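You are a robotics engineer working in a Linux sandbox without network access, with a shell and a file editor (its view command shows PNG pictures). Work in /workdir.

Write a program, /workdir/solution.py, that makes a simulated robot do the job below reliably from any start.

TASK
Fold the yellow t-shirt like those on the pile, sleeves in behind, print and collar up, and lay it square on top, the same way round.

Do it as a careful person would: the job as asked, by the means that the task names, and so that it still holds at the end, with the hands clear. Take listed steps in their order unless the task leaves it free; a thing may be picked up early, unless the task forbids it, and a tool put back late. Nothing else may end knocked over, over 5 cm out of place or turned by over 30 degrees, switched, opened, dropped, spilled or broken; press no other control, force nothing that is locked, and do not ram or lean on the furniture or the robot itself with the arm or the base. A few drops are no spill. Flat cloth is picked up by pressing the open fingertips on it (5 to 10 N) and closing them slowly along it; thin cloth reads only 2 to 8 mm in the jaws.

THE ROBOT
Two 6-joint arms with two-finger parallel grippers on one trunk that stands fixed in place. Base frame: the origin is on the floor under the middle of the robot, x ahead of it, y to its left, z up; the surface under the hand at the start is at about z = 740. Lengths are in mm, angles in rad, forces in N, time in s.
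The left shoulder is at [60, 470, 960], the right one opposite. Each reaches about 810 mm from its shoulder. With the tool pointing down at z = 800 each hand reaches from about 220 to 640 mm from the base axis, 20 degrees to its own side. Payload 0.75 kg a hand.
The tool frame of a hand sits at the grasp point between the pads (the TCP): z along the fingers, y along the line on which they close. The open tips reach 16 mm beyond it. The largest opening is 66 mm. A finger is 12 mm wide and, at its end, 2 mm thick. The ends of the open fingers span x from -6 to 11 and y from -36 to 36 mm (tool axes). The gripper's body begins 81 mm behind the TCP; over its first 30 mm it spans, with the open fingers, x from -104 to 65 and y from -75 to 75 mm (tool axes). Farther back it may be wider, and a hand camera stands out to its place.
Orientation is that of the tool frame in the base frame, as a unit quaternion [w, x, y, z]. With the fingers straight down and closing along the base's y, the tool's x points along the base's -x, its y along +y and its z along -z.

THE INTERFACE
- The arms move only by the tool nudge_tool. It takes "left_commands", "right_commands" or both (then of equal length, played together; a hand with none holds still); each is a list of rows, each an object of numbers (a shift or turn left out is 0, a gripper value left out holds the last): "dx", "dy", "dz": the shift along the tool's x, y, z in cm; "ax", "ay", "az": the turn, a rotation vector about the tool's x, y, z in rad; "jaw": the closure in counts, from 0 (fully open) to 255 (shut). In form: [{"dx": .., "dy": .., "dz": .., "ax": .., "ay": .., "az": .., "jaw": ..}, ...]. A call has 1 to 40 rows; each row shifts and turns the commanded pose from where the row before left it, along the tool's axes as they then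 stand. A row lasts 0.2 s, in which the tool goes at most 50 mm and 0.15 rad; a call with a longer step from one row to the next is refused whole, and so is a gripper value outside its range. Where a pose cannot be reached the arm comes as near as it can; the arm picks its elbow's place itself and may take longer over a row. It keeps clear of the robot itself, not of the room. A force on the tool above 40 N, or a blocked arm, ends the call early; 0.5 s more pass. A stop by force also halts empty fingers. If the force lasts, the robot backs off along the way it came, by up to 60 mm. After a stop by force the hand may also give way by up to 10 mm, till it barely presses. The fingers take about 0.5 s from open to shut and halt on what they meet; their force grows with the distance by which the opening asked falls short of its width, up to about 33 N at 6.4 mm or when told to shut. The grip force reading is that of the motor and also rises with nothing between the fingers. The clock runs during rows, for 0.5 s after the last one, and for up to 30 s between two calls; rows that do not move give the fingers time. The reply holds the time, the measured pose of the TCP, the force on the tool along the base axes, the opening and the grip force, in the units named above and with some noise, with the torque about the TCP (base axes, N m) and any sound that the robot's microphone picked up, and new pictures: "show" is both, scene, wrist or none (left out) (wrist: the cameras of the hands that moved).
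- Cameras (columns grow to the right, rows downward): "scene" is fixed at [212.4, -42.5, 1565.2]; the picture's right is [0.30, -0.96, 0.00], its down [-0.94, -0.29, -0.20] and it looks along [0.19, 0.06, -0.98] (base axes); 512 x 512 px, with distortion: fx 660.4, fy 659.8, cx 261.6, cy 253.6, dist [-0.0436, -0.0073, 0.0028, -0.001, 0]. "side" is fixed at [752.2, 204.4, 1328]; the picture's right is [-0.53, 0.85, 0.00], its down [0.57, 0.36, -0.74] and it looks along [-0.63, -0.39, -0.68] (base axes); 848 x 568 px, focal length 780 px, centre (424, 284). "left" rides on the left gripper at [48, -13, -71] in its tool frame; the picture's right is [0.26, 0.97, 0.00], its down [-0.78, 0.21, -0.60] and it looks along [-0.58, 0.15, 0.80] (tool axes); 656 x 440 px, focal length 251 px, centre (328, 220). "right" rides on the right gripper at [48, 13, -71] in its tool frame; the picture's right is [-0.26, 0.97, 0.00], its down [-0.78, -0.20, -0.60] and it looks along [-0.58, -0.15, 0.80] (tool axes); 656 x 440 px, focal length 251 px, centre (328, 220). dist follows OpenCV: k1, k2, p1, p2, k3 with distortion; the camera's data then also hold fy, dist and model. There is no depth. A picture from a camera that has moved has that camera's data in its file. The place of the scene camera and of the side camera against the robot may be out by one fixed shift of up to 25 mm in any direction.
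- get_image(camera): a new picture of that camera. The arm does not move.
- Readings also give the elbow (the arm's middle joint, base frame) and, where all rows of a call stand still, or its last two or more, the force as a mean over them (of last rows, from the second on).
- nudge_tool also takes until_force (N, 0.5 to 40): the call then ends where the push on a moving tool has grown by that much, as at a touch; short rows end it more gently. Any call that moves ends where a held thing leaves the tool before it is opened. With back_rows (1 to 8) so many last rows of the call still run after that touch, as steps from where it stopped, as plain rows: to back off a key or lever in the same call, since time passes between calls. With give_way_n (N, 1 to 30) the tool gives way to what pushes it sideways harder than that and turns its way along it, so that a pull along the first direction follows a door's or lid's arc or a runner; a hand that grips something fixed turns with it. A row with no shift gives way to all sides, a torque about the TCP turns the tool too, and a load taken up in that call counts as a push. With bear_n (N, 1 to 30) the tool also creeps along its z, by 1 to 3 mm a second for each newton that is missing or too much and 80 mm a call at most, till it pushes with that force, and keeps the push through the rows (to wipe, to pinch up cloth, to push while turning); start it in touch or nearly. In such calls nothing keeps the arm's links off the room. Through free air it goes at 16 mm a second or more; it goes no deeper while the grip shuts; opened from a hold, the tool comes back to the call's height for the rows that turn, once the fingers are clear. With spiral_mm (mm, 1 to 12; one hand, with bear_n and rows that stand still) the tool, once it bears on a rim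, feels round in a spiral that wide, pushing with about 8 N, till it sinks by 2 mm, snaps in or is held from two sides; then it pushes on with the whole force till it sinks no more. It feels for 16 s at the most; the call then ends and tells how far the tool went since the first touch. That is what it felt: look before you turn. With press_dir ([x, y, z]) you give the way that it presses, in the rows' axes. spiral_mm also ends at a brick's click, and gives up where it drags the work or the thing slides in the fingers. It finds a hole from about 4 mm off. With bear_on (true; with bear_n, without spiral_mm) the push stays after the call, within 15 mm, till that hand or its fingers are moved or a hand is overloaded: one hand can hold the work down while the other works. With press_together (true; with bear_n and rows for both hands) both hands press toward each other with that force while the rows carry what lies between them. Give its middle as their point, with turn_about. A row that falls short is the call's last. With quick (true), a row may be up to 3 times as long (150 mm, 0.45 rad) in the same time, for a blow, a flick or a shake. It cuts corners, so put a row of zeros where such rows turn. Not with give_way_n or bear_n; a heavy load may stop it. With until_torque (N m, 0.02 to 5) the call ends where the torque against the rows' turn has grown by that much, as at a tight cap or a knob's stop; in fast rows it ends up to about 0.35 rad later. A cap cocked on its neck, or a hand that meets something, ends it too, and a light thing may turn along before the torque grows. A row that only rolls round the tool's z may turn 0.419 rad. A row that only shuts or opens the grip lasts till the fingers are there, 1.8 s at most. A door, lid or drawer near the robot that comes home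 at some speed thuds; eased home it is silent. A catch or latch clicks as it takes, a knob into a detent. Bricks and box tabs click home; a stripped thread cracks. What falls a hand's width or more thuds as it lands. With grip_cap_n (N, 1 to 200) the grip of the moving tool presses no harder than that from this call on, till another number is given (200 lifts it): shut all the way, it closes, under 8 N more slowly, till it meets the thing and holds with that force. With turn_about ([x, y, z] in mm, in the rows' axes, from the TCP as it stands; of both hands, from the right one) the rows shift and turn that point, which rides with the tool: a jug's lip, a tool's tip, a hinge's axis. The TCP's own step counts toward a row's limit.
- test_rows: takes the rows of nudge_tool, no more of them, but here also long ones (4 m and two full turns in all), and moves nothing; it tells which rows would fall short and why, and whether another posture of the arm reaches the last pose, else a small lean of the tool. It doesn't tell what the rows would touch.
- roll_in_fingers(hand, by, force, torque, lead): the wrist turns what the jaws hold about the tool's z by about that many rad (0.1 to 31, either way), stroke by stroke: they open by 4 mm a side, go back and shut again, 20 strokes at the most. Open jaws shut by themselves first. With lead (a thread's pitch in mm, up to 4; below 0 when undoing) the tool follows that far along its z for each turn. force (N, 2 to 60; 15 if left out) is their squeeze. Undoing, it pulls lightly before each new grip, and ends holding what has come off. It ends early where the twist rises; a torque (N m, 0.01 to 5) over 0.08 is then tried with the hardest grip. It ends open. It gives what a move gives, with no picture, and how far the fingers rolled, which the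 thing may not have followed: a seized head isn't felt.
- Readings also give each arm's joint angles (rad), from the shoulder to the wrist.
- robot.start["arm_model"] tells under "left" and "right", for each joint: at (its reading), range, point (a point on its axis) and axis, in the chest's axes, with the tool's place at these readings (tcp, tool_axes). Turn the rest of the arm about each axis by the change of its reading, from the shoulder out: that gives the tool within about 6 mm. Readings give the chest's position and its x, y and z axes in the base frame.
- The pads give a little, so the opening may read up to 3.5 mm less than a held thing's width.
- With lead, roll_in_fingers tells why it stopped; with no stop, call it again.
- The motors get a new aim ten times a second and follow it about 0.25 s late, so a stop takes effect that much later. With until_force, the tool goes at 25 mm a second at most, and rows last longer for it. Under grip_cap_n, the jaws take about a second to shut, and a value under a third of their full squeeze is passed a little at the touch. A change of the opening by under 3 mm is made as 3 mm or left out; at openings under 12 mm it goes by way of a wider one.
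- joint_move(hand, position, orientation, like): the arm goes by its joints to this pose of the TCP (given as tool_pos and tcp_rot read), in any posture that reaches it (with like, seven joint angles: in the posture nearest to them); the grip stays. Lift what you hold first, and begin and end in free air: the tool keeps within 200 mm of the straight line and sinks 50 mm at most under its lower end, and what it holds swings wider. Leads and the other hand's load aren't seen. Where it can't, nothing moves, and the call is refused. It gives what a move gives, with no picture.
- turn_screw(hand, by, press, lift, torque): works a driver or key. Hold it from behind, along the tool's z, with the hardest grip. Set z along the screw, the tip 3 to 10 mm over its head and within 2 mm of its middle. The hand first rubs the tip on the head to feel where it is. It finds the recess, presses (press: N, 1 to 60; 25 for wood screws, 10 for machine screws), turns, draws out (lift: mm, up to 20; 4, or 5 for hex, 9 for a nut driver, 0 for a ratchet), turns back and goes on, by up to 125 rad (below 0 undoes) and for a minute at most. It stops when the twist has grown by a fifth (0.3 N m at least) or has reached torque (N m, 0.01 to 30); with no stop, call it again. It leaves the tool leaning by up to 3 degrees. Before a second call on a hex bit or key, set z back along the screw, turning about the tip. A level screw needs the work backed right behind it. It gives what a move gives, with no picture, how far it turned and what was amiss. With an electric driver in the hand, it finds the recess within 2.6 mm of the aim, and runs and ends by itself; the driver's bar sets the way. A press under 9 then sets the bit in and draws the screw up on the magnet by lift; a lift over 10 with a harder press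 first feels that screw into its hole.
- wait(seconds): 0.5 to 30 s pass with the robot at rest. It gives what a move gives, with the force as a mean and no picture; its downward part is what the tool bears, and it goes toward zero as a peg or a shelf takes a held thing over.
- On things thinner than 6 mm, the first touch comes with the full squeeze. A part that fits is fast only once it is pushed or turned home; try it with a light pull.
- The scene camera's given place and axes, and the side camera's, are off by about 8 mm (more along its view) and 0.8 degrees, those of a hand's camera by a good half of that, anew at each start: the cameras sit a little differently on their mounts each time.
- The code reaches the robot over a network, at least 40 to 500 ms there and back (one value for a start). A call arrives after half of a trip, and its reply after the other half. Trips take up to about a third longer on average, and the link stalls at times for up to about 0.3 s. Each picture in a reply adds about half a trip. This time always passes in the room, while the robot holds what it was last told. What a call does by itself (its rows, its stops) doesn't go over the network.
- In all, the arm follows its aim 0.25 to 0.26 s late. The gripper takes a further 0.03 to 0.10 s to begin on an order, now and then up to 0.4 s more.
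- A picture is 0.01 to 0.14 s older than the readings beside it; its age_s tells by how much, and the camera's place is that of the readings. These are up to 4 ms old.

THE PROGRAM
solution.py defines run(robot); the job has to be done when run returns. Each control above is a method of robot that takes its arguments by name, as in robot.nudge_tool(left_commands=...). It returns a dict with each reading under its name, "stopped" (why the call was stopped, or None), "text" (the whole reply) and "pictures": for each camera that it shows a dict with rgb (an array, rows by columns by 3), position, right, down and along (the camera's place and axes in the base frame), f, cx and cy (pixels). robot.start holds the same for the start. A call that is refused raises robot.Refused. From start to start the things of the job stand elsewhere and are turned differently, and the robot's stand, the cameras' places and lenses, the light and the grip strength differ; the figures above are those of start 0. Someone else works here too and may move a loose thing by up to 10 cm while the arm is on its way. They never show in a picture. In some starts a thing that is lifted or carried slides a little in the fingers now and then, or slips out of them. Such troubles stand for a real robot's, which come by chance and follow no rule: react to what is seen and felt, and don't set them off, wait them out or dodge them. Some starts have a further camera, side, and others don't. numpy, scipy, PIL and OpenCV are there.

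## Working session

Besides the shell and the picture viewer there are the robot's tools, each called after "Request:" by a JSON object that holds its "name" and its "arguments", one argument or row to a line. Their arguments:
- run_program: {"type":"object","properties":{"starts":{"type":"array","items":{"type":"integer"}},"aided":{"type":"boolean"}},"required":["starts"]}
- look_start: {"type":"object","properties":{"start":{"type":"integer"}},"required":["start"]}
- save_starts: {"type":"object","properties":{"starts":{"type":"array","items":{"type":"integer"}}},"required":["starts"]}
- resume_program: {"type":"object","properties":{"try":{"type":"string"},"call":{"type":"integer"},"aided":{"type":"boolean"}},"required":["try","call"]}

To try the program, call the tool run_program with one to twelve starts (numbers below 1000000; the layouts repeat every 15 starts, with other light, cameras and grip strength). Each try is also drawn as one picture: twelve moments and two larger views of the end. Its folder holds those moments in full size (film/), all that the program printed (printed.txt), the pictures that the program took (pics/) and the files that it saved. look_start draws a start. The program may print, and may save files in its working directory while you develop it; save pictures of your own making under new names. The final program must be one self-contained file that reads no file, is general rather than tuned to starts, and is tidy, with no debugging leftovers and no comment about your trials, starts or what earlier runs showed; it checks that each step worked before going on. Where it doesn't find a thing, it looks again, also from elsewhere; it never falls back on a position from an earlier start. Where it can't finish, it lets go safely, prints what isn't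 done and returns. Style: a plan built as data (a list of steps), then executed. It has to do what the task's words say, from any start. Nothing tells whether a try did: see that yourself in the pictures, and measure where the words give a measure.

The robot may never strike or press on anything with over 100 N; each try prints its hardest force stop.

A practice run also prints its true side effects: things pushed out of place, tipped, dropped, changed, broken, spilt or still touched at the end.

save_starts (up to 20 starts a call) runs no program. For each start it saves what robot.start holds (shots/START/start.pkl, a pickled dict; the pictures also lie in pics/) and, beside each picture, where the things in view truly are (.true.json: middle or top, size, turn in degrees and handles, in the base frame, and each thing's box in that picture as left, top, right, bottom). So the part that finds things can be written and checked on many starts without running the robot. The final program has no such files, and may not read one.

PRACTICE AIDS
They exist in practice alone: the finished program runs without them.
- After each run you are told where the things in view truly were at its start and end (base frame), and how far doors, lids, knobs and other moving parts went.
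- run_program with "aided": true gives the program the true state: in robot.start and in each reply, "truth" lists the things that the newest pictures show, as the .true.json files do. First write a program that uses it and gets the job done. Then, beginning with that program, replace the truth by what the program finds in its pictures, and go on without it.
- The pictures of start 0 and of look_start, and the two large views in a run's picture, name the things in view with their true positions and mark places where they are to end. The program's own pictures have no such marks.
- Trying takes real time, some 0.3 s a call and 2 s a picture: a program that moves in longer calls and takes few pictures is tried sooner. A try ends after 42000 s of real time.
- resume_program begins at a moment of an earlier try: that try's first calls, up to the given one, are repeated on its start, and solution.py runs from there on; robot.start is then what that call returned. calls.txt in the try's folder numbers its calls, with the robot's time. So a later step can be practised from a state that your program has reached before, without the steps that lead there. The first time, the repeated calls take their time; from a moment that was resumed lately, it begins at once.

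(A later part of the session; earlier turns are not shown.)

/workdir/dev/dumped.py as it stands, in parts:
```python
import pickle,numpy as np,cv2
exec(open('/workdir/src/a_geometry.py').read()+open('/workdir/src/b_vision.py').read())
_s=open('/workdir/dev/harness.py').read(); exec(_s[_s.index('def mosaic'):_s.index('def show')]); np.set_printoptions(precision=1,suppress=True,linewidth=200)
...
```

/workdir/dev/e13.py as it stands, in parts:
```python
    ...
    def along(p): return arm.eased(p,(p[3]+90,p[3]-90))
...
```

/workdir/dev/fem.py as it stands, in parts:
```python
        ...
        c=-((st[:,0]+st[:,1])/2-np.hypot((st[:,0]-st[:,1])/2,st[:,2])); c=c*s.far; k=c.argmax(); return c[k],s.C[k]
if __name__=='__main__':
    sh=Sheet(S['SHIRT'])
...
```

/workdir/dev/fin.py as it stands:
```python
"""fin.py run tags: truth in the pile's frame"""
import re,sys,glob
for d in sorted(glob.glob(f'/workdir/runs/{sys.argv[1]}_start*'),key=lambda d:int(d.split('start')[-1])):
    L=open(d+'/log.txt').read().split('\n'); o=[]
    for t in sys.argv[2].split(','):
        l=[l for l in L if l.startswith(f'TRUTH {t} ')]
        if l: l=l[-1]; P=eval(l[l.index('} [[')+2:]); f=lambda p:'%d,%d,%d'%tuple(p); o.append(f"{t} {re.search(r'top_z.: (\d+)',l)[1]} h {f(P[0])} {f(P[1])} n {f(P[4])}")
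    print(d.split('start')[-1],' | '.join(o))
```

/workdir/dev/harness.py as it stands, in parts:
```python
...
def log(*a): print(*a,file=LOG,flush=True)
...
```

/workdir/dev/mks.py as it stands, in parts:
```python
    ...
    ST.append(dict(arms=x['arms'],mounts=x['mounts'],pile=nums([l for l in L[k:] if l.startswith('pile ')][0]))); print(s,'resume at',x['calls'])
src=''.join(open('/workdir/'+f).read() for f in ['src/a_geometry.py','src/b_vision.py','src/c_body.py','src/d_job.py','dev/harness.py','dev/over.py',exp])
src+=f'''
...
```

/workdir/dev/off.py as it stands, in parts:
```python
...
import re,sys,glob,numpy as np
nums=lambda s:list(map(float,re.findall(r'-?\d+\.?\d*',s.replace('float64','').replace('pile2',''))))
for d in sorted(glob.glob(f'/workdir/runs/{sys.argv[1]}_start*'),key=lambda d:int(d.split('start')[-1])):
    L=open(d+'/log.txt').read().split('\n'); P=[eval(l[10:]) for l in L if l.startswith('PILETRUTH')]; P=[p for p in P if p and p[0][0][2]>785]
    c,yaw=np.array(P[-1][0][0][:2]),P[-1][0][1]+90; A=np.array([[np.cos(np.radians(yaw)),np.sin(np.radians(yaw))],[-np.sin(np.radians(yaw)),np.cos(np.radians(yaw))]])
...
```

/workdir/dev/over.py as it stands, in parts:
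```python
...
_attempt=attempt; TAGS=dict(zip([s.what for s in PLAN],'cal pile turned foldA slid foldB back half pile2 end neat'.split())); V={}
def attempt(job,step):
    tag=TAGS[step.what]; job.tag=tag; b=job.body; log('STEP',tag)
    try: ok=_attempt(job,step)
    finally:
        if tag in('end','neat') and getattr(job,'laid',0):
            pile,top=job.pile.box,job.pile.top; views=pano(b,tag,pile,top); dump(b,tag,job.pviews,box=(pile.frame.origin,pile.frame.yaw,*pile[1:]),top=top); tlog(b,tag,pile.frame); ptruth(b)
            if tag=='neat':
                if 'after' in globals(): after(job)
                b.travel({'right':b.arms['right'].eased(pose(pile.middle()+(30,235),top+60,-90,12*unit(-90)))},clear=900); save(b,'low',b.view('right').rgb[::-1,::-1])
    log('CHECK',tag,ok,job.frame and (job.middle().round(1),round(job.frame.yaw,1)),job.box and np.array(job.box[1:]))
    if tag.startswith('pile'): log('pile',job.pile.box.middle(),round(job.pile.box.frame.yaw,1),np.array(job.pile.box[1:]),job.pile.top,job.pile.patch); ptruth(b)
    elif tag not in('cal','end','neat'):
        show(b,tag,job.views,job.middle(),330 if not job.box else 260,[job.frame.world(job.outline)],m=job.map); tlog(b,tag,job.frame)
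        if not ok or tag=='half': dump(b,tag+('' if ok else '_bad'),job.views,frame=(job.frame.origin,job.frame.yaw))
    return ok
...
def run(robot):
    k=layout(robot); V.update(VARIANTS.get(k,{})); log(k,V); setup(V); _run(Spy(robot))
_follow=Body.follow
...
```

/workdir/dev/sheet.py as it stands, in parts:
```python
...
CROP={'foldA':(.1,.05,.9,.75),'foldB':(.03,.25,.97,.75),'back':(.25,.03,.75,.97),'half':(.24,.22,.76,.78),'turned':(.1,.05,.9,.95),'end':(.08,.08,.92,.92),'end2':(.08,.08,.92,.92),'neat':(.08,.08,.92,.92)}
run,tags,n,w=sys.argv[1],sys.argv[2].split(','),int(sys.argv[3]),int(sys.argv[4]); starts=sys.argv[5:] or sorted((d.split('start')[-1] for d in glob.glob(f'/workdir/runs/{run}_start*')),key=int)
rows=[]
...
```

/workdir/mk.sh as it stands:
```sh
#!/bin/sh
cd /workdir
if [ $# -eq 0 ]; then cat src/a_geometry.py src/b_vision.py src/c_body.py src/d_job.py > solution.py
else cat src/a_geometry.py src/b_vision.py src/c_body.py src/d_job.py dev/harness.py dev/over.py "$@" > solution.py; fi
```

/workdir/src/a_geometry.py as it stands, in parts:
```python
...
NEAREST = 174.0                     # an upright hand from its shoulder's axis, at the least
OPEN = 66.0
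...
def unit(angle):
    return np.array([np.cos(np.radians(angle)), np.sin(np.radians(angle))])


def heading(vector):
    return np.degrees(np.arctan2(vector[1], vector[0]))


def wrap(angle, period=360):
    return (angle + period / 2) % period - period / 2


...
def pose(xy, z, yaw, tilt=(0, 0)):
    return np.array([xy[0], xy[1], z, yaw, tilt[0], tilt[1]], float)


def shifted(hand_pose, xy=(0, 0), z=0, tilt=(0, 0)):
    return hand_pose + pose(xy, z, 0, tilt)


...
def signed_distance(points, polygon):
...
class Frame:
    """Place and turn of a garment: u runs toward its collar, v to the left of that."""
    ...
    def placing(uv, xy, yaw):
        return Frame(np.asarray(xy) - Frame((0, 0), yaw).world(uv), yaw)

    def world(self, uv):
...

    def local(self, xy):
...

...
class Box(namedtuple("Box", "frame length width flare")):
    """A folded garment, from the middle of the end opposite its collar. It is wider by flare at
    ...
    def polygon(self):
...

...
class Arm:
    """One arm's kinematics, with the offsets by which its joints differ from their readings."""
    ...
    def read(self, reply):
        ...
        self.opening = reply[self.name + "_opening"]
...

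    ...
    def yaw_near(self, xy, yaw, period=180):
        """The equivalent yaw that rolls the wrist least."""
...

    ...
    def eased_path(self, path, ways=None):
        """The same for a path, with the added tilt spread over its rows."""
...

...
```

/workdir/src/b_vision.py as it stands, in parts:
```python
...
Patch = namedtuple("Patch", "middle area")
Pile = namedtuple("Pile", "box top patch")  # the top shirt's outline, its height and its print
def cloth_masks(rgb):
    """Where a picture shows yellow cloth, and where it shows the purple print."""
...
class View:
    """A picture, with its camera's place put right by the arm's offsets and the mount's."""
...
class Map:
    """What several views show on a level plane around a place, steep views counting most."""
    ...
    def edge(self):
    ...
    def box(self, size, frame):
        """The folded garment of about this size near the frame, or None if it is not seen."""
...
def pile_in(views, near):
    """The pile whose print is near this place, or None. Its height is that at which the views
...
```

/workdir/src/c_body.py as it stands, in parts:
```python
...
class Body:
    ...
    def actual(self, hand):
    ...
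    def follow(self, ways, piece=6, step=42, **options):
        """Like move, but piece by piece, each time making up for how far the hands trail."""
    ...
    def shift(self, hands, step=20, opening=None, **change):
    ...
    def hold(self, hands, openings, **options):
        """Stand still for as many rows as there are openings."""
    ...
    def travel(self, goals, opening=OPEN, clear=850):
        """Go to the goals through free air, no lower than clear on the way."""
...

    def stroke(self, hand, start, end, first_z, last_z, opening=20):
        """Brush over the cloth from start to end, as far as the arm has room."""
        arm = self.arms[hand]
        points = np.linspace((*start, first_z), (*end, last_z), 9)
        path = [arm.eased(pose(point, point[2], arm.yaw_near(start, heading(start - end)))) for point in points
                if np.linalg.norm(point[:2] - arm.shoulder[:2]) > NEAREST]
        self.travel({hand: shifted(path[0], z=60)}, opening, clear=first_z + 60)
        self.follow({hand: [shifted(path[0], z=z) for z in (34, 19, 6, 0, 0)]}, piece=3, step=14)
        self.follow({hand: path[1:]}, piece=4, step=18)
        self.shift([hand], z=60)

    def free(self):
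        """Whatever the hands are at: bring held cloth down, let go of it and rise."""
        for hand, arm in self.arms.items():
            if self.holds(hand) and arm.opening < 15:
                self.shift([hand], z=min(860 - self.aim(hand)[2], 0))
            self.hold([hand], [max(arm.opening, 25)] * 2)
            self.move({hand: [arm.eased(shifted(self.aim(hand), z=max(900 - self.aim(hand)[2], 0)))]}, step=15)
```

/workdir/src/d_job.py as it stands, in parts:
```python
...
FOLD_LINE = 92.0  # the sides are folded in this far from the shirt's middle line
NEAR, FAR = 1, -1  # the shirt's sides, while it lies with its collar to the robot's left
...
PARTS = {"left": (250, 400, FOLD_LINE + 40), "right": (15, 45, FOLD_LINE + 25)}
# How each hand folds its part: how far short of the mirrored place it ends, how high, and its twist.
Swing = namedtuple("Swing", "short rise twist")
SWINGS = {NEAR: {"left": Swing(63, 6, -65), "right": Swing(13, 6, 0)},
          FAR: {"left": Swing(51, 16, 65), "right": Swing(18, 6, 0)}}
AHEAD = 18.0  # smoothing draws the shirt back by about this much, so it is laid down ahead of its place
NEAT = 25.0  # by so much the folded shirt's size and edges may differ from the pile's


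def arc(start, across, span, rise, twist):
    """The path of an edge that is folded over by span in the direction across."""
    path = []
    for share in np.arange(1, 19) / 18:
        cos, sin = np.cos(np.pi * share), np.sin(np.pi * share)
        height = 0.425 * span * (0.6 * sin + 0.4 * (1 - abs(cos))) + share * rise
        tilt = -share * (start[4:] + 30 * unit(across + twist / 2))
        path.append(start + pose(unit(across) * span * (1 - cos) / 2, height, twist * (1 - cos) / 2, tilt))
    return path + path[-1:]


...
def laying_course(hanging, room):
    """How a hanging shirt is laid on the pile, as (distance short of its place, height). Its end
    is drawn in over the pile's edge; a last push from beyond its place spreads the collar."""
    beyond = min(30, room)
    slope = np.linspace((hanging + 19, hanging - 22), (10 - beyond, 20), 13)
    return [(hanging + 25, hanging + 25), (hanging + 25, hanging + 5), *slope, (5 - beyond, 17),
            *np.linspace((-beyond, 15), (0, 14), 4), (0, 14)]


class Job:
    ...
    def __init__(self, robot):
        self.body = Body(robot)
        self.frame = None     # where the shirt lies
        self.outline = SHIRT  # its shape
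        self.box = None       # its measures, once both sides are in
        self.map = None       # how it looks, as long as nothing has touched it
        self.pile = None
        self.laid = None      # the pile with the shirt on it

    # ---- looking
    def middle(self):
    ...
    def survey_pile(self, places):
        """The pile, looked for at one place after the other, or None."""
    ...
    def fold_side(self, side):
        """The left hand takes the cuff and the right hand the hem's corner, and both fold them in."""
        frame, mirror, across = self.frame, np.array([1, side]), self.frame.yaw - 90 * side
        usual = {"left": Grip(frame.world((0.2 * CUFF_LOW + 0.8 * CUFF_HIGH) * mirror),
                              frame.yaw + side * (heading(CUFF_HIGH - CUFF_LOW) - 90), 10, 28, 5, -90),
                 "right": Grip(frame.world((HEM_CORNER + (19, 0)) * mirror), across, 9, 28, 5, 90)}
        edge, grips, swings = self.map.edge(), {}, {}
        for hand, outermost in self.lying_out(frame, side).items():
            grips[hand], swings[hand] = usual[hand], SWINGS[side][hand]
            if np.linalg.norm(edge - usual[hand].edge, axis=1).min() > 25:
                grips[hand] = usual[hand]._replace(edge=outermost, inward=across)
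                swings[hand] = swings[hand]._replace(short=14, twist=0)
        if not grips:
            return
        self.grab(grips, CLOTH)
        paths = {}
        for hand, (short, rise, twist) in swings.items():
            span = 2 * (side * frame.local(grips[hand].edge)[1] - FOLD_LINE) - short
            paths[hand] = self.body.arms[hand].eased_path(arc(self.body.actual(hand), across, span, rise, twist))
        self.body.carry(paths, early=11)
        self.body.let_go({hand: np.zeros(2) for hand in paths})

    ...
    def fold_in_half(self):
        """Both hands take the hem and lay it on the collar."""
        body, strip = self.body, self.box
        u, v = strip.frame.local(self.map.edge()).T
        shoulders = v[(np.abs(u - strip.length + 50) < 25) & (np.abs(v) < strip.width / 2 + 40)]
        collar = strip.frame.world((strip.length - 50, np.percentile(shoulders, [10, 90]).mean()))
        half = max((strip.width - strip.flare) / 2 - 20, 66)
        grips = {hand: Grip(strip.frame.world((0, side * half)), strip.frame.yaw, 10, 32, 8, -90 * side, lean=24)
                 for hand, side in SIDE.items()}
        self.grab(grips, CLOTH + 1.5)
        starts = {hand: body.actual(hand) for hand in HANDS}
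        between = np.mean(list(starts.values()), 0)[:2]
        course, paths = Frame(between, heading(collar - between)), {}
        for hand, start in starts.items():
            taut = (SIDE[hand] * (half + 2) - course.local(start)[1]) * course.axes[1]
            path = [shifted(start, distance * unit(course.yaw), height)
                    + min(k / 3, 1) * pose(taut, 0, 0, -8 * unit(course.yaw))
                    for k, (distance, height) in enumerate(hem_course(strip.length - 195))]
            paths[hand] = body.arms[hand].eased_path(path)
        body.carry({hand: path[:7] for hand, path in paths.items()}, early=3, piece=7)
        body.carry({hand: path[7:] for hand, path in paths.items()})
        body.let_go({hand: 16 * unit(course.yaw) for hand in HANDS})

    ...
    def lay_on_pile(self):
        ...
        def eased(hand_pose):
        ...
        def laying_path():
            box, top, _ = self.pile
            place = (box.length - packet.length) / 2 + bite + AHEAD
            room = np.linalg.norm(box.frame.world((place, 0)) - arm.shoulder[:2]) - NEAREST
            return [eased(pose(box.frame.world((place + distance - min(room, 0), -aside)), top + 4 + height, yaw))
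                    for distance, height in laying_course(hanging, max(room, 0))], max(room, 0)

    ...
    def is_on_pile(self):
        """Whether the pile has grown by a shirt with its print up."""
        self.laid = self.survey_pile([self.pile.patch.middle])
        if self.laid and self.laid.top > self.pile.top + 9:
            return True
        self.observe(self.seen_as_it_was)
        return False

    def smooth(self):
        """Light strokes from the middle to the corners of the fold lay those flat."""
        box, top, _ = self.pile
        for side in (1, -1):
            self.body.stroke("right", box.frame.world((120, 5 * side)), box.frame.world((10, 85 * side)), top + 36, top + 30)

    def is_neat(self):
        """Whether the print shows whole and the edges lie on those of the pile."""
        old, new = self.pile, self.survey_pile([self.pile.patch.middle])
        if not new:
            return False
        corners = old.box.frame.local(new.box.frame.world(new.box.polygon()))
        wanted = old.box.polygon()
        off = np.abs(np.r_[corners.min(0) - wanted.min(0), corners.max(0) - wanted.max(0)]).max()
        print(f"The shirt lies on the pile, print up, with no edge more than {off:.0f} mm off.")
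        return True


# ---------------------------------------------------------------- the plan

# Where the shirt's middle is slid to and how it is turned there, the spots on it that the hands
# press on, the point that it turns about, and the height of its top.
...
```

```bash
cd /workdir; cat dev/dumped.py; python3 - <<'E'
import re
p='src/c_body.py'; s=open(p).read()
a=s.index('    def stroke('); b=s.index('    def free(')
s=s[:a]+'''    def dip(self, hand, goal):
        """Come down gently on the goal, with the fingers a little apart."""
        self.travel({hand: shifted(goal, z=60)}, 20, clear=goal[2] + 60)
        self.follow({hand: [shifted(goal, z=z) for z in (34, 19, 6, 0, 0)]}, piece=3, step=14)

    def brush(self, hand, start, end):
        """Pass the fingertips from one point to the other, as far as the arm has room."""
        arm = self.arms[hand]
        yaw = arm.yaw_near(start, heading(start - end))
        path = [arm.eased(pose(point, point[2], yaw)) for point in np.linspace(start, end, 9)
                if np.linalg.norm(point[:2] - arm.shoulder[:2]) > NEAREST]
        self.dip(hand, path[0])
        self.follow({hand: path[1:]}, piece=4, step=18)
        self.shift([hand], z=60)

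    def stretch(self, hand, point, way):
        """Set the fingertips into the cloth and open them along the way. That draws it smooth
        between them and does not drag it along."""
        arm = self.arms[hand]
        self.dip(hand, arm.eased(pose(point, point[2], arm.yaw_near(point, way + 90))))
        self.hold([hand], [29, 38, 47, 56, OPEN, OPEN])
        self.shift([hand], z=60)

'''+s[b:]
open(p,'w').write(s)
p='src/d_job.py'; s=open(p).read()
a=s.index('    def smooth('); b=s.index('    def is_neat(')
s=s[:a]+'''    def on_pile(self, u, v, height):
        return np.r_[self.pile.box.frame.world((u, v)), self.pile.top + height]

    def smooth(self):
        """Brush back the corners of the fold, if they stand up, and draw the top smooth."""
        for side in (1, -1):
            self.body.brush("right", self.on_pile(95, -25 * side, 52), self.on_pile(15, 100 * side, 42))
        for u, v, way in STRETCHES:
            self.body.stretch("right", self.on_pile(u, v, 21), self.pile.box.frame.yaw + way)

'''+s[b:]
s=s.replace('''AHEAD = 18.0  # smoothing draws the shirt back by about this much, so it is laid down ahead of its place
''','''AIM_OFF = (18, 5)  # laying it down draws the shirt back and to the right, so it is aimed off by this much
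BEYOND = 30
STRETCHES = [(50, 0, 0), (155, -25, 90), (155, 25, 90)]  # where the laid shirt is drawn smooth, and which way
''')
s=s.replace('beyond = min(30, room)','beyond = min(BEYOND, room)').replace('bite + AHEAD','bite + AIM_OFF[0]').replace('min(room, 0), -aside))','min(room, 0), AIM_OFF[1] - aside))')
s=s.replace('''# How each hand folds its part: how far short of the mirrored place it ends, how high, and its twist.
Swing = namedtuple("Swing", "short rise twist")
SWINGS = {NEAR: {"left": Swing(63, 6, -65), "right": Swing(13, 6, 0)},
          FAR: {"left": Swing(51, 16, 65), "right": Swing(18, 6, 0)}}''','''# How each hand folds its part: how far short of the mirrored place it ends, how high, its twist,
# and how far it goes toward the hem.
Swing = namedtuple("Swing", "short rise twist drift")
SWINGS = {NEAR: {"left": Swing(63, 6, -65, 0), "right": Swing(13, 6, 0, 10)},
          FAR: {"left": Swing(51, 16, 65, 0), "right": Swing(18, 6, 0, 2)}}''')
s=s.replace('''def arc(start, across, span, rise, twist):
    """The path of an edge that is folded over by span in the direction across."""
    path = []
''','''def arc(start, reach, rise, twist):
    """The path of an edge that is folded over to the place that lies reach from its start."""
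    path, span, across = [], np.linalg.norm(reach), heading(reach)
''').replace('pose(unit(across) * span * (1 - cos) / 2, height','pose(reach * (1 - cos) / 2, height')
s=s.replace('''        for hand, (short, rise, twist) in swings.items():
            span = 2 * (side * frame.local(grips[hand].edge)[1] - FOLD_LINE) - short
            paths[hand] = self.body.arms[hand].eased_path(arc(self.body.actual(hand), across, span, rise, twist))''','''        for hand, (short, rise, twist, drift) in swings.items():
            span = 2 * (side * frame.local(grips[hand].edge)[1] - FOLD_LINE) - short
            reach = span * unit(across) - drift * unit(frame.yaw)
            paths[hand] = self.body.arms[hand].eased_path(arc(self.body.actual(hand), reach, rise, twist))''')
s=s.replace('strip.frame.yaw, 10, 32, 8,','strip.frame.yaw, 10, HEM_OPENING, 8,').replace('BEYOND = 30\n','BEYOND = 30\nHEM_OPENING = 32\n')
open(p,'w').write(s)
E
cat > dev/n1.py <<'E'
import sys,glob,pickle,re
exec(''.join(open('/workdir/src/'+f).read() for f in ['a_geometry.py','b_vision.py','c_body.py','d_job.py']))
np.set_printoptions(precision=1,suppress=True,linewidth=220)
def load(f):
    x=pickle.load(open(f,'rb')); arms={}
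    for h,a in x['arms'].items(): m=arms[h]=Arm.__new__(Arm); m.__dict__.update(a)
    vs=[]
    for d in x['views']:
        v=View.__new__(View); v.__dict__.update(d); v.rgb=cv2.imdecode(d['rgb'],1); v.hidden=cv2.imdecode(d['hidden'],0); v.arm=arms.get(v.name); v.yellow,v.purple=cloth_masks(v.rgb); vs.append(v)
    return vs
nums=lambda s:list(map(float,re.findall(r'-?\d+\.?\d*',s.replace('float64','').replace('pile2',''))))
def cases(run,tags):
  for tag in tags:
    for d in sorted(glob.glob(f'/workdir/runs/{run}_start*')):
        try: vs=load(d+f'/{tag}.pkl')
        except FileNotFoundError: continue
        p=nums([l for l in open(d+'/log.txt') if l.startswith('pile ')][-1])
        yield d.split('start')[-1]+' '+tag,vs,Pile(Box(Frame.placing((p[3]/2,0),p[:2],p[2]),*p[3:6]),p[6],Patch(np.array(p[7:9]),p[9]))
if __name__=='__main__':
  for name,vs,old in cases(sys.argv[1],sys.argv[2].split(',')):
    new=pile_in(vs,old.patch.middle); F=old.box.frame
    if not new: print(name,None); continue
    e=F.local(Map(vs,old.box.middle(),200,new.top-15,share=.85).edge())
    g=signed_distance(e,old.box.polygon()); k=np.abs(g)<70
    print(name,'dz',new.top-old.top,'area %.2f'%(new.patch.area/old.patch.area),'print',F.local(new.patch.middle)-F.local(old.patch.middle),'box',F.local(new.box.middle())-F.local(old.box.middle()),'%.0f'%wrap(new.box.frame.yaw-F.yaw),np.array(new.box[1:])-old.box[1:],'gap',np.percentile(g[k],[1,50,99]))
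E
python3 dev/n1.py 027 end,neat
```

```text
import pickle,numpy as np,cv2
exec(open('/workdir/src/a_geometry.py').read()+open('/workdir/src/b_vision.py').read())
_s=open('/workdir/dev/harness.py').read(); exec(_s[_s.index('def mosaic'):_s.index('def show')]); np.set_printoptions(precision=1,suppress=True,linewidth=200)
def undump(path):
    d=pickle.load(open(path,'rb')); arms={}
    for h,a in d['arms'].items(): arms[h]=Arm.__new__(Arm); arms[h].__dict__.update(a)
    vs=[]
    for x in d['views']:
        v=View.__new__(View); v.__dict__.update(x); v.rgb=cv2.imdecode(x['rgb'],1); v.hidden=cv2.imdecode(x['hidden'],0); v.arm=arms.get(v.name); v.yellow,v.purple=cloth_masks(v.rgb); vs.append(v)
    d['views'],d['arms']=vs,arms; return d
210 end dz 27.0 area 0.93 print [14.2 -5.5] box [ 2.1 -5.3] 2 [  1.   14.5 -29.8] gap [-11.4   4.4  21.1]
211 end dz 30.0 area 0.98 print [ 7.4 -7. ] box [-3.1  0.8] 2 [ -5.6  14.3 -32.7] gap [-13.2   2.5  19.4]
212 end dz 30.0 area 0.98 print [15.9  1.8] box [ 6.1 -1.1] -1 [ -5.9  12.3 -38. ] gap [-10.2   3.2  19. ]
213 end dz 30.0 area 0.93 print [ 5.9 -9.7] box [ -1.9 -11.4] -1 [ -9.3  10.9 -46.4] gap [-16.    0.4  29.8]
214 end dz 30.0 area 0.98 print [  9.4 -12.9] box [ -0.2 -11.7] -1 [ -7.7  11.8 -21.1] gap [-15.1   0.5  33.7]
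215 end dz 33.0 area 0.94 print [13.8 -1.9] box [ 1.4 -3.9] 4 [-10.3  10.9 -30.4] gap [-10.3   1.3  23. ]
216 end dz 36.0 area 0.83 print [ 8.2 -4.5] box [ 1.  -6.4] -1 [ -8.    2.9 -83.1] gap [-16.2  -1.5  24.3]
217 end dz 30.0 area 0.93 print [12.8 -9.3] box [ 2.1 -6.4] 4 [ -6.8   8.7 -48. ] gap [-11.7  -0.8  32. ]
219 end dz 36.0 area 0.96 print [12.2 -7.7] box [-3.5 -3.6] 1 [ -3.2   5.3 -33.3] gap [-14.2   0.6  22.3]
221 end dz 33.0 area 0.64 print [19.   5.1] box [ 2.1 -6.2] -10 [-2.4  3.3  9.9] gap [-15.7  -0.8  14.8]
222 end dz 33.0 area 1.05 print [  6.1 -13. ] box [-1.9 -8.3] 5 [ -8.7  11.8 -22.4] gap [-13.6  -1.6  36. ]
223 end dz 33.0 area 0.90 print [  8.3 -11.5] box [ 0.8 -7.4] 3 [-11.3   6.8 -31.1] gap [-11.7  -2.   32.4]
210 neat dz 30.0 area 1.01 print [ 5.7 -6.5] box [-3.  -5.9] 3 [ -0.7  15.5 -36.1] gap [-11.    4.6  33.3]
211 neat dz 30.0 area 1.00 print [ 0.8 -6.8] box [-8.4  1.1] 1 [ -5.7  18.6 -35.5] gap [-13.7   6.4  22.5]
212 neat dz 30.0 area 1.02 print [11.8  3.4] box [5.2 0. ] -1 [ -0.6  14.8 -36.5] gap [-10.    4.1  19.5]
213 neat dz 30.0 area 0.93 print [ 5.9 -9.7] box [ -1.9 -11.4] -1 [ -9.3  10.9 -46.4] gap [-16.    0.4  29.8]
214 neat dz 27.0 area 1.03 print [  7.  -12.2] box [ -2.4 -10.6] -1 [ -3.7  14.  -34.8] gap [-13.2   3.2  34.1]
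215 neat dz 27.0 area 1.00 print [-11.7 -22.5] box [-10.3 -15.4] -1 [-5.8 20.2 -2.8] gap [-20.7   2.6  35.3]
216 neat dz 36.0 area 0.42 print [-79.1 -27.3] box [-15.3 -12.2] -2 [-20.    5.2 -23.3] gap [-27.2   0.4  23.6]
217 neat dz 36.0 area 0.69 print [ -3.7 -13.2] box [-5.7 -9.9] 0 [-12.5   2.3 -49.3] gap [-19.8  -0.6  29.8]
219 neat dz 33.0 area 1.01 print [ 6.8 -7.9] box [-5.3 -3.7] 3 [  0.1   9.  -50.5] gap [-10.9   2.2  26.9]
221 neat dz 30.0 area 0.44 print [-81.6   1. ] box [-15.8  -9.3] -4 [  5.9   5.3 -27.8] gap [-24.3   7.3  40.4]
222 neat dz 33.0 area 1.04 print [  3.7 -11.6] box [-3.  -8.4] 4 [ -7.3  12.1 -27.2] gap [-11.6  -0.1  35.7]
223 neat dz 30.0 area 0.97 print [ 0.1 -1.1] box [-2.5 -1.7] 4 [ -1.2  12.2 -41.5] gap [-10.3   3.2  32.2]
```

```bash
cd /workdir; python3 - <<'E'
p='src/d_job.py'; s=open(p).read()
a=s.index('    def is_neat('); b=s.index('\n\n# ---------------------------------------------------------------- the plan')
s=s[:a]+'''    def is_neat(self):
        """Whether the print shows whole, where that below it is, and the edges lie on those of the pile."""
        old, new = self.pile, self.survey_pile([self.pile.patch.middle])
        if not new or new.patch.area < 0.92 * old.patch.area:
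            return False
        shift = np.abs(old.box.frame.axes @ (new.box.middle() - old.box.middle()))
        growth = np.abs([new.box.length - old.box.length, new.box.width - old.box.width])
        return max(*(shift + growth / 2), np.linalg.norm(new.patch.middle - old.patch.middle)) < NEAT
'''+s[b:]
s=s.replace('''        self.laid = self.survey_pile([self.pile.patch.middle])
        if self.laid and self.laid.top > self.pile.top + 9:''','''        grown = self.survey_pile([self.pile.patch.middle])
        if grown and grown.top > self.pile.top + 9:''').replace('''        self.laid = None      # the pile with the shirt on it
''','')
open(p,'w').write(s)
p='dev/over.py'; s=open(p).read()
s=s.replace("if tag in('end','neat') and getattr(job,'laid',0):","if tag in('end','neat') and ok is not None and (ok or tag=='neat'):").replace("    try: ok=_attempt(job,step)","    ok=None\n    try: ok=_attempt(job,step)")
s=s.replace("V.update(VARIANTS.get(k,{}))","V.update(VARIANTS.get(k,VARIANTS.get(17-k,{})))")
open(p,'w').write(s)
E
cat > dev/v31.py <<'E'
VARIANTS={k:dict(op=40 if i%2 else 32,beyond=30 if i%4<2 else 20) for i,k in enumerate([0,1,2,4,5,6,7,8,9,10,11,12,13,3])}
def setup(v):
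    global BEYOND,HEM_OPENING
    BEYOND,HEM_OPENING=v.get('beyond',30),v.get('op',32)
E
./mk.sh dev/v31.py; NW=20 timeout 500 python3 dev/fake.py 5 | tail -5
```

```text
5 time 404 warnings 3
    ('left', 'short', 7, ((270.0), (80.0), (760.0), (-90.0), (10.0), (-20.0)))
    ('left', 'short', 7, ((570.0), (250.0), (820.0), (-120.0), (-0.0), (0.0)))
    ('right', 'short', 8, ((560.0), (-70.0), (770.0), (90.0), (0.0), (30.0)))
```

Request:
{"name": "run_program", "arguments": {
  "starts": [300,301,302,304,305,306,307,308,309,310,311,312],
  "aided": true
}}

```text
start 300: the program ran to its end; ended at 519 s after 362 calls; force stops 0; side effects: none; picture: runs/031_start300/film.png
truly, at the start (base frame, mm): yellow t-shirt middle [450.0, 47.0, 742.0], its own corners (two of the hem, then the upper outer ends) [[217.0, -118.0, 742.0], [220.0, 215.0, 742.0], [567.0, 298.0, 743.0], [563.0, -207.0, 743.0]], the middle of its top edge [653.0, 45.0, 742.0], 100% lying open; folded yellow t-shirt middle [393.0, -441.0, 792.0], turned -79.0 degrees; folded yellow t-shirt middle [405.0, -435.0, 771.0], turned -78.0 degrees; folded yellow t-shirt middle [398.0, -431.0, 750.0], turned -81.0 degrees
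truly, at the end (base frame, mm): yellow t-shirt middle [381.0, -439.0, 815.0], its own corners (two of the hem, then the upper outer ends) [[475.0, -384.0, 817.0], [486.0, -446.0, 809.0], [392.0, -383.0, 822.0], [406.0, -475.0, 812.0]], the middle of its top edge [490.0, -411.0, 804.0], 27% lying open; folded yellow t-shirt middle [393.0, -441.0, 792.0], turned -79.0 degrees; folded yellow t-shirt middle [405.0, -435.0, 771.0], turned -78.0 degrees; folded yellow t-shirt middle [398.0, -431.0, 750.0], turned -81.0 degrees

start 301: the program ran to its end; ended at 605 s after 351 calls; force stops 0; side effects: none; picture: runs/031_start301/film.png
truly, at the start (base frame, mm): yellow t-shirt middle [427.0, -38.0, 742.0], its own corners (two of the hem, then the upper outer ends) [[200.0, -210.0, 742.0], [192.0, 123.0, 742.0], [536.0, 217.0, 743.0], [548.0, -288.0, 743.0]], the middle of its top edge [630.0, -33.0, 742.0], 100% lying open; folded yellow t-shirt middle [373.0, -454.0, 792.0], turned -113.0 degrees; folded yellow t-shirt middle [380.0, -459.0, 771.0], turned -112.0 degrees; folded yellow t-shirt middle [376.0, -449.0, 750.0], turned -114.0 degrees
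truly, at the end (base frame, mm): yellow t-shirt middle [358.0, -442.0, 815.0], its own corners (two of the hem, then the upper outer ends) [[476.0, -445.0, 807.0], [440.0, -522.0, 809.0], [394.0, -416.0, 827.0], [345.0, -493.0, 812.0]], the middle of its top edge [461.0, -490.0, 805.0], 28% lying open; folded yellow t-shirt middle [373.0, -454.0, 792.0], turned -113.0 degrees; folded yellow t-shirt middle [380.0, -459.0, 771.0], turned -112.0 degrees; folded yellow t-shirt middle [376.0, -449.0, 750.0], turned -114.0 degrees

start 302: the program ran to its end; ended at 574 s after 364 calls; force stops 0; side effects: none; picture: runs/031_start302/film.png
truly, at the start (base frame, mm): yellow t-shirt middle [441.0, -34.0, 742.0], its own corners (two of the hem, then the upper outer ends) [[199.0, -184.0, 742.0], [221.0, 148.0, 742.0], [573.0, 210.0, 743.0], [538.0, -293.0, 743.0]], the middle of its top edge [643.0, -47.0, 742.0], 100% lying open; folded yellow t-shirt middle [368.0, -488.0, 792.0], turned -88.0 degrees; folded yellow t-shirt middle [380.0, -488.0, 771.0], turned -87.0 degrees; folded yellow t-shirt middle [373.0, -484.0, 750.0], turned -89.0 degrees
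truly, at the end (base frame, mm): yellow t-shirt middle [360.0, -490.0, 815.0], its own corners (two of the hem, then the upper outer ends) [[462.0, -441.0, 818.0], [437.0, -534.0, 816.0], [370.0, -441.0, 824.0], [382.0, -529.0, 812.0]], the middle of its top edge [454.0, -476.0, 807.0], 26% lying open; folded yellow t-shirt middle [367.0, -488.0, 792.0], turned -88.0 degrees; folded yellow t-shirt middle [380.0, -488.0, 771.0], turned -87.0 degrees; folded yellow t-shirt middle [373.0, -484.0, 750.0], turned -89.0 degrees
differs 2

start 304: the program ran to its end; ended at 560 s after 349 calls; force stops 0; side effects: none; picture: runs/031_start304/film.png
truly, at the start (base frame, mm): yellow t-shirt middle [470.0, 106.0, 742.0], its own corners (two of the hem, then the upper outer ends) [[233.0, -53.0, 742.0], [244.0, 280.0, 742.0], [593.0, 354.0, 743.0], [576.0, -150.0, 743.0]], the middle of its top edge [673.0, 99.0, 742.0], 100% lying open; folded yellow t-shirt middle [351.0, -304.0, 792.0], turned -88.0 degrees; folded yellow t-shirt middle [364.0, -303.0, 771.0], turned -87.0 degrees; folded yellow t-shirt middle [357.0, -300.0, 750.0], turned -89.0 degrees
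truly, at the end (base frame, mm): yellow t-shirt middle [337.0, -304.0, 815.0], its own corners (two of the hem, then the upper outer ends) [[454.0, -241.0, 815.0], [460.0, -349.0, 815.0], [337.0, -262.0, 824.0], [355.0, -341.0, 810.0]], the middle of its top edge [444.0, -295.0, 820.0], 27% lying open; folded yellow t-shirt middle [351.0, -304.0, 792.0], turned -88.0 degrees; folded yellow t-shirt middle [364.0, -303.0, 771.0], turned -87.0 degrees; folded yellow t-shirt middle [357.0, -300.0, 750.0], turned -89.0 degrees

start 305: the program ran to its end; ended at 503 s after 351 calls; force stops 0; side effects: none; picture: runs/031_start305/film.png
truly, at the start (base frame, mm): yellow t-shirt middle [414.0, -38.0, 742.0], its own corners (two of the hem, then the upper outer ends) [[180.0, -201.0, 742.0], [185.0, 132.0, 742.0], [533.0, 212.0, 743.0], [525.0, -292.0, 743.0]], the middle of its top edge [617.0, -42.0, 742.0], 100% lying open; folded yellow t-shirt middle [323.0, -476.0, 792.0], turned -89.0 degrees; folded yellow t-shirt middle [336.0, -476.0, 771.0], turned -88.0 degrees; folded yellow t-shirt middle [328.0, -472.0, 750.0], turned -90.0 degrees
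truly, at the end (base frame, mm): yellow t-shirt middle [310.0, -468.0, 815.0], its own corners (two of the hem, then the upper outer ends) [[406.0, -389.0, 816.0], [394.0, -488.0, 809.0], [336.0, -430.0, 822.0], [335.0, -517.0, 811.0]], the middle of its top edge [428.0, -445.0, 804.0], 28% lying open; folded yellow t-shirt middle [323.0, -476.0, 792.0], turned -89.0 degrees; folded yellow t-shirt middle [336.0, -476.0, 771.0], turned -88.0 degrees; folded yellow t-shirt middle [328.0, -472.0, 750.0], turned -90.0 degrees

start 306: the program ran to its end; ended at 609 s after 352 calls; force stops 0; side effects: none; picture: runs/031_start306/film.png
truly, at the start (base frame, mm): yellow t-shirt middle [427.0, -68.0, 742.0], its own corners (two of the hem, then the upper outer ends) [[196.0, -235.0, 742.0], [195.0, 98.0, 742.0], [542.0, 184.0, 743.0], [542.0, -320.0, 743.0]], the middle of its top edge [630.0, -68.0, 742.0], 100% lying open; folded yellow t-shirt middle [437.0, -528.0, 792.0], turned -115.0 degrees; folded yellow t-shirt middle [443.0, -531.0, 771.0], turned -114.0 degrees; folded yellow t-shirt middle [440.0, -522.0, 750.0], turned -117.0 degrees
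truly, at the end (base frame, mm): yellow t-shirt middle [415.0, -515.0, 814.0], its own corners (two of the hem, then the upper outer ends) [[550.0, -507.0, 811.0], [494.0, -630.0, 818.0], [448.0, -486.0, 819.0], [403.0, -558.0, 809.0]], the middle of its top edge [510.0, -555.0, 814.0], 28% lying open; folded yellow t-shirt middle [437.0, -528.0, 792.0], turned -115.0 degrees; folded yellow t-shirt middle [443.0, -531.0, 771.0], turned -114.0 degrees; folded yellow t-shirt middle [440.0, -522.0, 750.0], turned -117.0 degrees

start 307: the program ran to its end; ended at 532 s after 354 calls; force stops 0; side effects: none; picture: runs/031_start307/film.png
truly, at the start (base frame, mm): yellow t-shirt middle [436.0, 70.0, 742.0], its own corners (two of the hem, then the upper outer ends) [[205.0, -97.0, 742.0], [204.0, 236.0, 742.0], [550.0, 323.0, 743.0], [552.0, -182.0, 743.0]], the middle of its top edge [639.0, 71.0, 742.0], 100% lying open; folded yellow t-shirt middle [334.0, -373.0, 792.0], turned -111.0 degrees; folded yellow t-shirt middle [342.0, -379.0, 771.0], turned -110.0 degrees; folded yellow t-shirt middle [338.0, -370.0, 750.0], turned -113.0 degrees
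truly, at the end (base frame, mm): yellow t-shirt middle [323.0, -367.0, 815.0], its own corners (two of the hem, then the upper outer ends) [[444.0, -336.0, 813.0], [421.0, -424.0, 813.0], [347.0, -344.0, 823.0], [326.0, -417.0, 812.0]], the middle of its top edge [430.0, -399.0, 804.0], 27% lying open; folded yellow t-shirt middle [334.0, -373.0, 792.0], turned -111.0 degrees; folded yellow t-shirt middle [342.0, -379.0, 771.0], turned -110.0 degrees; folded yellow t-shirt middle [338.0, -370.0, 750.0], turned -113.0 degrees

start 308: the program ran to its end; ended at 559 s after 383 calls; force stops 0; side effects: none; picture: runs/031_start308/film.png
truly, at the start (base frame, mm): yellow t-shirt middle [439.0, 106.0, 742.0], its own corners (two of the hem, then the upper outer ends) [[205.0, -57.0, 742.0], [211.0, 276.0, 742.0], [559.0, 356.0, 743.0], [549.0, -149.0, 743.0]], the middle of its top edge [642.0, 102.0, 742.0], 100% lying open; folded yellow t-shirt middle [465.0, -332.0, 792.0], turned -69.0 degrees; folded yellow t-shirt middle [476.0, -333.0, 771.0], turned -68.0 degrees; folded yellow t-shirt middle [469.0, -328.0, 750.0], turned -70.0 degrees
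truly, at the end (base frame, mm): yellow t-shirt middle [450.0, -340.0, 814.0], its own corners (two of the hem, then the upper outer ends) [[539.0, -253.0, 809.0], [579.0, -339.0, 817.0], [456.0, -296.0, 820.0], [478.0, -379.0, 812.0]], the middle of its top edge [535.0, -305.0, 804.0], 27% lying open; folded yellow t-shirt middle [465.0, -333.0, 792.0], turned -69.0 degrees; folded yellow t-shirt middle [476.0, -333.0, 771.0], turned -68.0 degrees; folded yellow t-shirt middle [469.0, -328.0, 750.0], turned -70.0 degrees
!! ['follow', 'follow', 'move'] stopped in row 6 (right hand): the held thing left the tool; the commanded pose is now the
Broke off the step 'fold the far side and sleeve in': the cloth slipped out of the fingers.

start 309: the program ran to its end; ended at 513 s after 351 calls; force stops 0; side effects: none; picture: runs/031_start309/film.png
truly, at the start (base frame, mm): yellow t-shirt middle [429.0, 23.0, 742.0], its own corners (two of the hem, then the upper outer ends) [[181.0, -117.0, 742.0], [217.0, 214.0, 742.0], [569.0, 261.0, 742.0], [515.0, -240.0, 743.0]], the middle of its top edge [631.0, 1.0, 742.0], 100% lying open; folded yellow t-shirt middle [339.0, -400.0, 792.0], turned -69.0 degrees; folded yellow t-shirt middle [350.0, -401.0, 771.0], turned -68.0 degrees; folded yellow t-shirt middle [342.0, -396.0, 750.0], turned -70.0 degrees
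truly, at the end (base frame, mm): yellow t-shirt middle [328.0, -401.0, 815.0], its own corners (two of the hem, then the upper outer ends) [[412.0, -300.0, 812.0], [435.0, -403.0, 813.0], [334.0, -343.0, 826.0], [362.0, -435.0, 813.0]], the middle of its top edge [432.0, -358.0, 804.0], 27% lying open; folded yellow t-shirt middle [339.0, -400.0, 792.0], turned -69.0 degrees; folded yellow t-shirt middle [350.0, -401.0, 771.0], turned -68.0 degrees; folded yellow t-shirt middle [342.0, -396.0, 750.0], turned -70.0 degrees

start 310: the program ran to its end; ended at 480 s after 349 calls; force stops 0; side effects: none; picture: runs/031_start310/film.png
truly, at the start (base frame, mm): yellow t-shirt middle [447.0, 139.0, 742.0], its own corners (two of the hem, then the upper outer ends) [[228.0, -43.0, 742.0], [204.0, 289.0, 742.0], [544.0, 399.0, 743.0], [580.0, -104.0, 743.0]], the middle of its top edge [649.0, 154.0, 742.0], 100% lying open; folded yellow t-shirt middle [399.0, -294.0, 792.0], turned -95.0 degrees; folded yellow t-shirt middle [409.0, -300.0, 771.0], turned -94.0 degrees; folded yellow t-shirt middle [403.0, -296.0, 750.0], turned -96.0 degrees
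truly, at the end (base frame, mm): yellow t-shirt middle [387.0, -298.0, 814.0], its own corners (two of the hem, then the upper outer ends) [[506.0, -245.0, 807.0], [489.0, -347.0, 817.0], [417.0, -268.0, 823.0], [399.0, -344.0, 812.0]], the middle of its top edge [492.0, -311.0, 807.0], 28% lying open; folded yellow t-shirt middle [399.0, -294.0, 792.0], turned -95.0 degrees; folded yellow t-shirt middle [409.0, -300.0, 771.0], turned -94.0 degrees; folded yellow t-shirt middle [403.0, -296.0, 750.0], turned -96.0 degrees

start 311: the program ran to its end; ended at 599 s after 352 calls; force stops 0; side effects: none; picture: runs/031_start311/film.png
truly, at the start (base frame, mm): yellow t-shirt middle [459.0, 93.0, 742.0], its own corners (two of the hem, then the upper outer ends) [[229.0, -75.0, 742.0], [227.0, 258.0, 742.0], [572.0, 346.0, 743.0], [576.0, -159.0, 743.0]], the middle of its top edge [662.0, 94.0, 742.0], 100% lying open; folded yellow t-shirt middle [421.0, -396.0, 792.0], turned -105.0 degrees; folded yellow t-shirt middle [430.0, -405.0, 771.0], turned -103.0 degrees; folded yellow t-shirt middle [425.0, -396.0, 750.0], turned -106.0 degrees
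truly, at the end (base frame, mm): yellow t-shirt middle [412.0, -402.0, 815.0], its own corners (two of the hem, then the upper outer ends) [[540.0, -351.0, 795.0], [480.0, -502.0, 807.0], [454.0, -375.0, 822.0], [411.0, -446.0, 813.0]], the middle of its top edge [523.0, -431.0, 804.0], 29% lying open; folded yellow t-shirt middle [421.0, -396.0, 792.0], turned -105.0 degrees; folded yellow t-shirt middle [430.0, -405.0, 771.0], turned -103.0 degrees; folded yellow t-shirt middle [425.0, -397.0, 750.0], turned -106.0 degrees

start 312: the program ran to its end; ended at 582 s after 363 calls; force stops 0; side effects: none; picture: runs/031_start312/film.png
truly, at the start (base frame, mm): yellow t-shirt middle [437.0, 91.0, 742.0], its own corners (two of the hem, then the upper outer ends) [[192.0, -55.0, 742.0], [222.0, 277.0, 742.0], [574.0, 331.0, 743.0], [525.0, -169.0, 742.0]], the middle of its top edge [639.0, 72.0, 742.0], 100% lying open; folded yellow t-shirt middle [352.0, -349.0, 792.0], turned -84.0 degrees; folded yellow t-shirt middle [365.0, -345.0, 771.0], turned -83.0 degrees; folded yellow t-shirt middle [358.0, -342.0, 750.0], turned -86.0 degrees
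truly, at the end (base frame, mm): yellow t-shirt middle [340.0, -350.0, 815.0], its own corners (two of the hem, then the upper outer ends) [[437.0, -278.0, 814.0], [455.0, -341.0, 812.0], [357.0, -308.0, 825.0], [358.0, -392.0, 812.0]], the middle of its top edge [441.0, -323.0, 818.0], 27% lying open; folded yellow t-shirt middle [352.0, -349.0, 792.0], turned -84.0 degrees; folded yellow t-shirt middle [365.0, -345.0, 771.0], turned -83.0 degrees; folded yellow t-shirt middle [358.0, -342.0, 750.0], turned -86.0 degrees
differs 2
```

```bash
cd /workdir; python3 dev/fin.py 031 half,end,neat; python3 dev/off.py 031 end,neat; for d in runs/031*; do echo ${d#*start} $(head -1 $d/log.txt) $(grep CHECK $d/log.txt | grep False | cut -d' ' -f2) $(cut -c1-100 $d/printed.txt); done; python3 dev/sheet.py 031 end,neat 6 260
```

```text
300 half 779 h 213,-15,745 203,35,744 n 211,0,742 | end 848 h 207,33,814 205,-22,809 n 222,3,820 | neat 843 h 207,41,817 206,-22,809 n 217,12,804
301 half 777 h 208,-40,749 203,13,744 n 196,-5,742 | end 850 h 203,37,807 195,-40,809 n 203,-5,807 | neat 843 h 200,39,807 195,-46,809 n 203,-9,805
302 half 783 h 203,-12,747 158,78,752 n 204,-2,742 | end 847 h 212,39,817 183,-48,818 n 219,2,840 | neat 844 h 210,42,818 180,-50,816 n 200,7,807
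304 half 777 h 220,-31,742 187,66,753 n 199,-6,742 | end 857 h 215,43,816 214,-49,814 n 201,-12,830 | neat 843 h 215,54,815 214,-55,815 n 202,0,820
305 half 773 h 200,-30,747 179,42,749 n 213,-4,742 | end 864 h 202,67,811 181,-19,812 n 220,6,804 | neat 839 h 200,81,816 184,-17,809 n 219,24,804
306 half 782 h 217,-31,742 207,47,745 n 191,-4,742 | end 850 h 209,63,809 210,-59,817 n 198,10,821 | neat 842 h 207,69,811 209,-66,818 n 192,8,814
307 half 777 h 212,-42,745 200,15,744 n 201,-5,742 | end 846 h 201,63,814 208,-12,812 n 206,17,807 | neat 844 h 200,68,813 209,-22,813 n 209,4,804
308 half 777 h 214,-34,742 206,35,746 n 200,-11,742 | end 848 h 211,42,807 220,-44,817 n 196,-2,806 | neat 839 h 210,42,809 216,-52,817 n 187,-5,804
309 half 777 h 215,-34,745 190,42,747 n 202,-3,742 | end 846 h 210,51,811 190,-36,814 n 205,0,810 | neat 842 h 208,64,812 191,-40,813 n 205,3,804
310 half 776 h 224,-15,742 208,20,745 n 204,-3,742 | end 847 h 219,51,807 214,-28,820 n 211,1,804 | neat 844 h 222,58,807 212,-45,817 n 212,-8,807
311 half 781 h 208,-27,744 188,31,746 n 211,-5,742 | end 845 h 211,65,796 189,-79,806 n 213,-1,804 | neat 844 h 211,65,795 186,-96,807 n 212,-17,804
312 half 784 h 213,-21,742 208,17,742 n 197,-6,742 | end 850 h 210,46,816 215,-6,811 n 206,4,819 | neat 846 h 206,59,814 215,-6,812 n 204,14,818
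300 moved 0 seen [-5. -1.] +0 | end [-11.   2.] | neat [-11.   4.] | table [-10.  -0.] L 223.3
301 moved 0 seen [4. 8.] +1 | end [-17.   6.] | neat [-18.   5.] | table [-19.  -7.] L 218.8
302 moved 1 seen [-2.  0.] +1 | end [-7. -2.] | neat [-7. -2.] | table [-17.   2.] L 221.1
304 moved 0 seen [2. 3.] +2 | end [-12.  -1.] | neat [-14.   0.] | table [-21.  -1.] L 226.3
305 moved 0 seen [-3.  2.] +1 | end [-11.   6.] | neat [-13.   8.] | table [-14.  -6.] L 225.0
306 moved 0 seen [-4. -1.] -0 | end [-24.   3.] | neat [-25.   2.] | table [-22.   1.] L 225.9
307 moved 0 seen [1. 5.] +1 | end [-11.   4.] | neat [-12.   2.] | table [-19.  -5.] L 222.8
308 moved 1 seen [-1.  5.] +0 | end [-14.   2.] | neat [-17.  -1.] | table [-14.  -3.] L 220.0
309 moved 0 seen [8. 2.] +1 | end [-10.   3.] | neat [-11.   3.] | table [-19.  -5.] L 224.7
310 moved 0 seen [-6. -2.] +1 | end [-11.  -1.] | neat [-12.  -5.] | table [-12.   2.] L 226.1
311 moved 0 seen [6. 6.] +2 | end [-4. -3.] | neat [-7. -8.] | table [-19.  -1.] L 231.3
312 moved 0 seen [0. 0.] +2 | end [-9. -2.] | neat [-12.   0.] | table [-13.  -0.] L 218.0
300 0 {'op': 32, 'beyond': 30}
301 1 {'op': 40, 'beyond': 30}
302 2 {'op': 32, 'beyond': 20} differs 2
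304 4 {'op': 40, 'beyond': 20}
305 5 {'op': 32, 'beyond': 30}
306 6 {'op': 40, 'beyond': 30}
307 7 {'op': 32, 'beyond': 20}
308 8 {'op': 40, 'beyond': 20} foldB !! ['follow', 'follow', 'move'] stopped in row 6 (right hand): the held thing left the tool; the com Broke off the step 'fold the far side and sleeve in': the cloth slipped out of the fingers.
309 9 {'op': 32, 'beyond': 30}
310 10 {'op': 40, 'beyond': 30}
311 11 {'op': 32, 'beyond': 20}
312 12 {'op': 40, 'beyond': 20} differs 2
```

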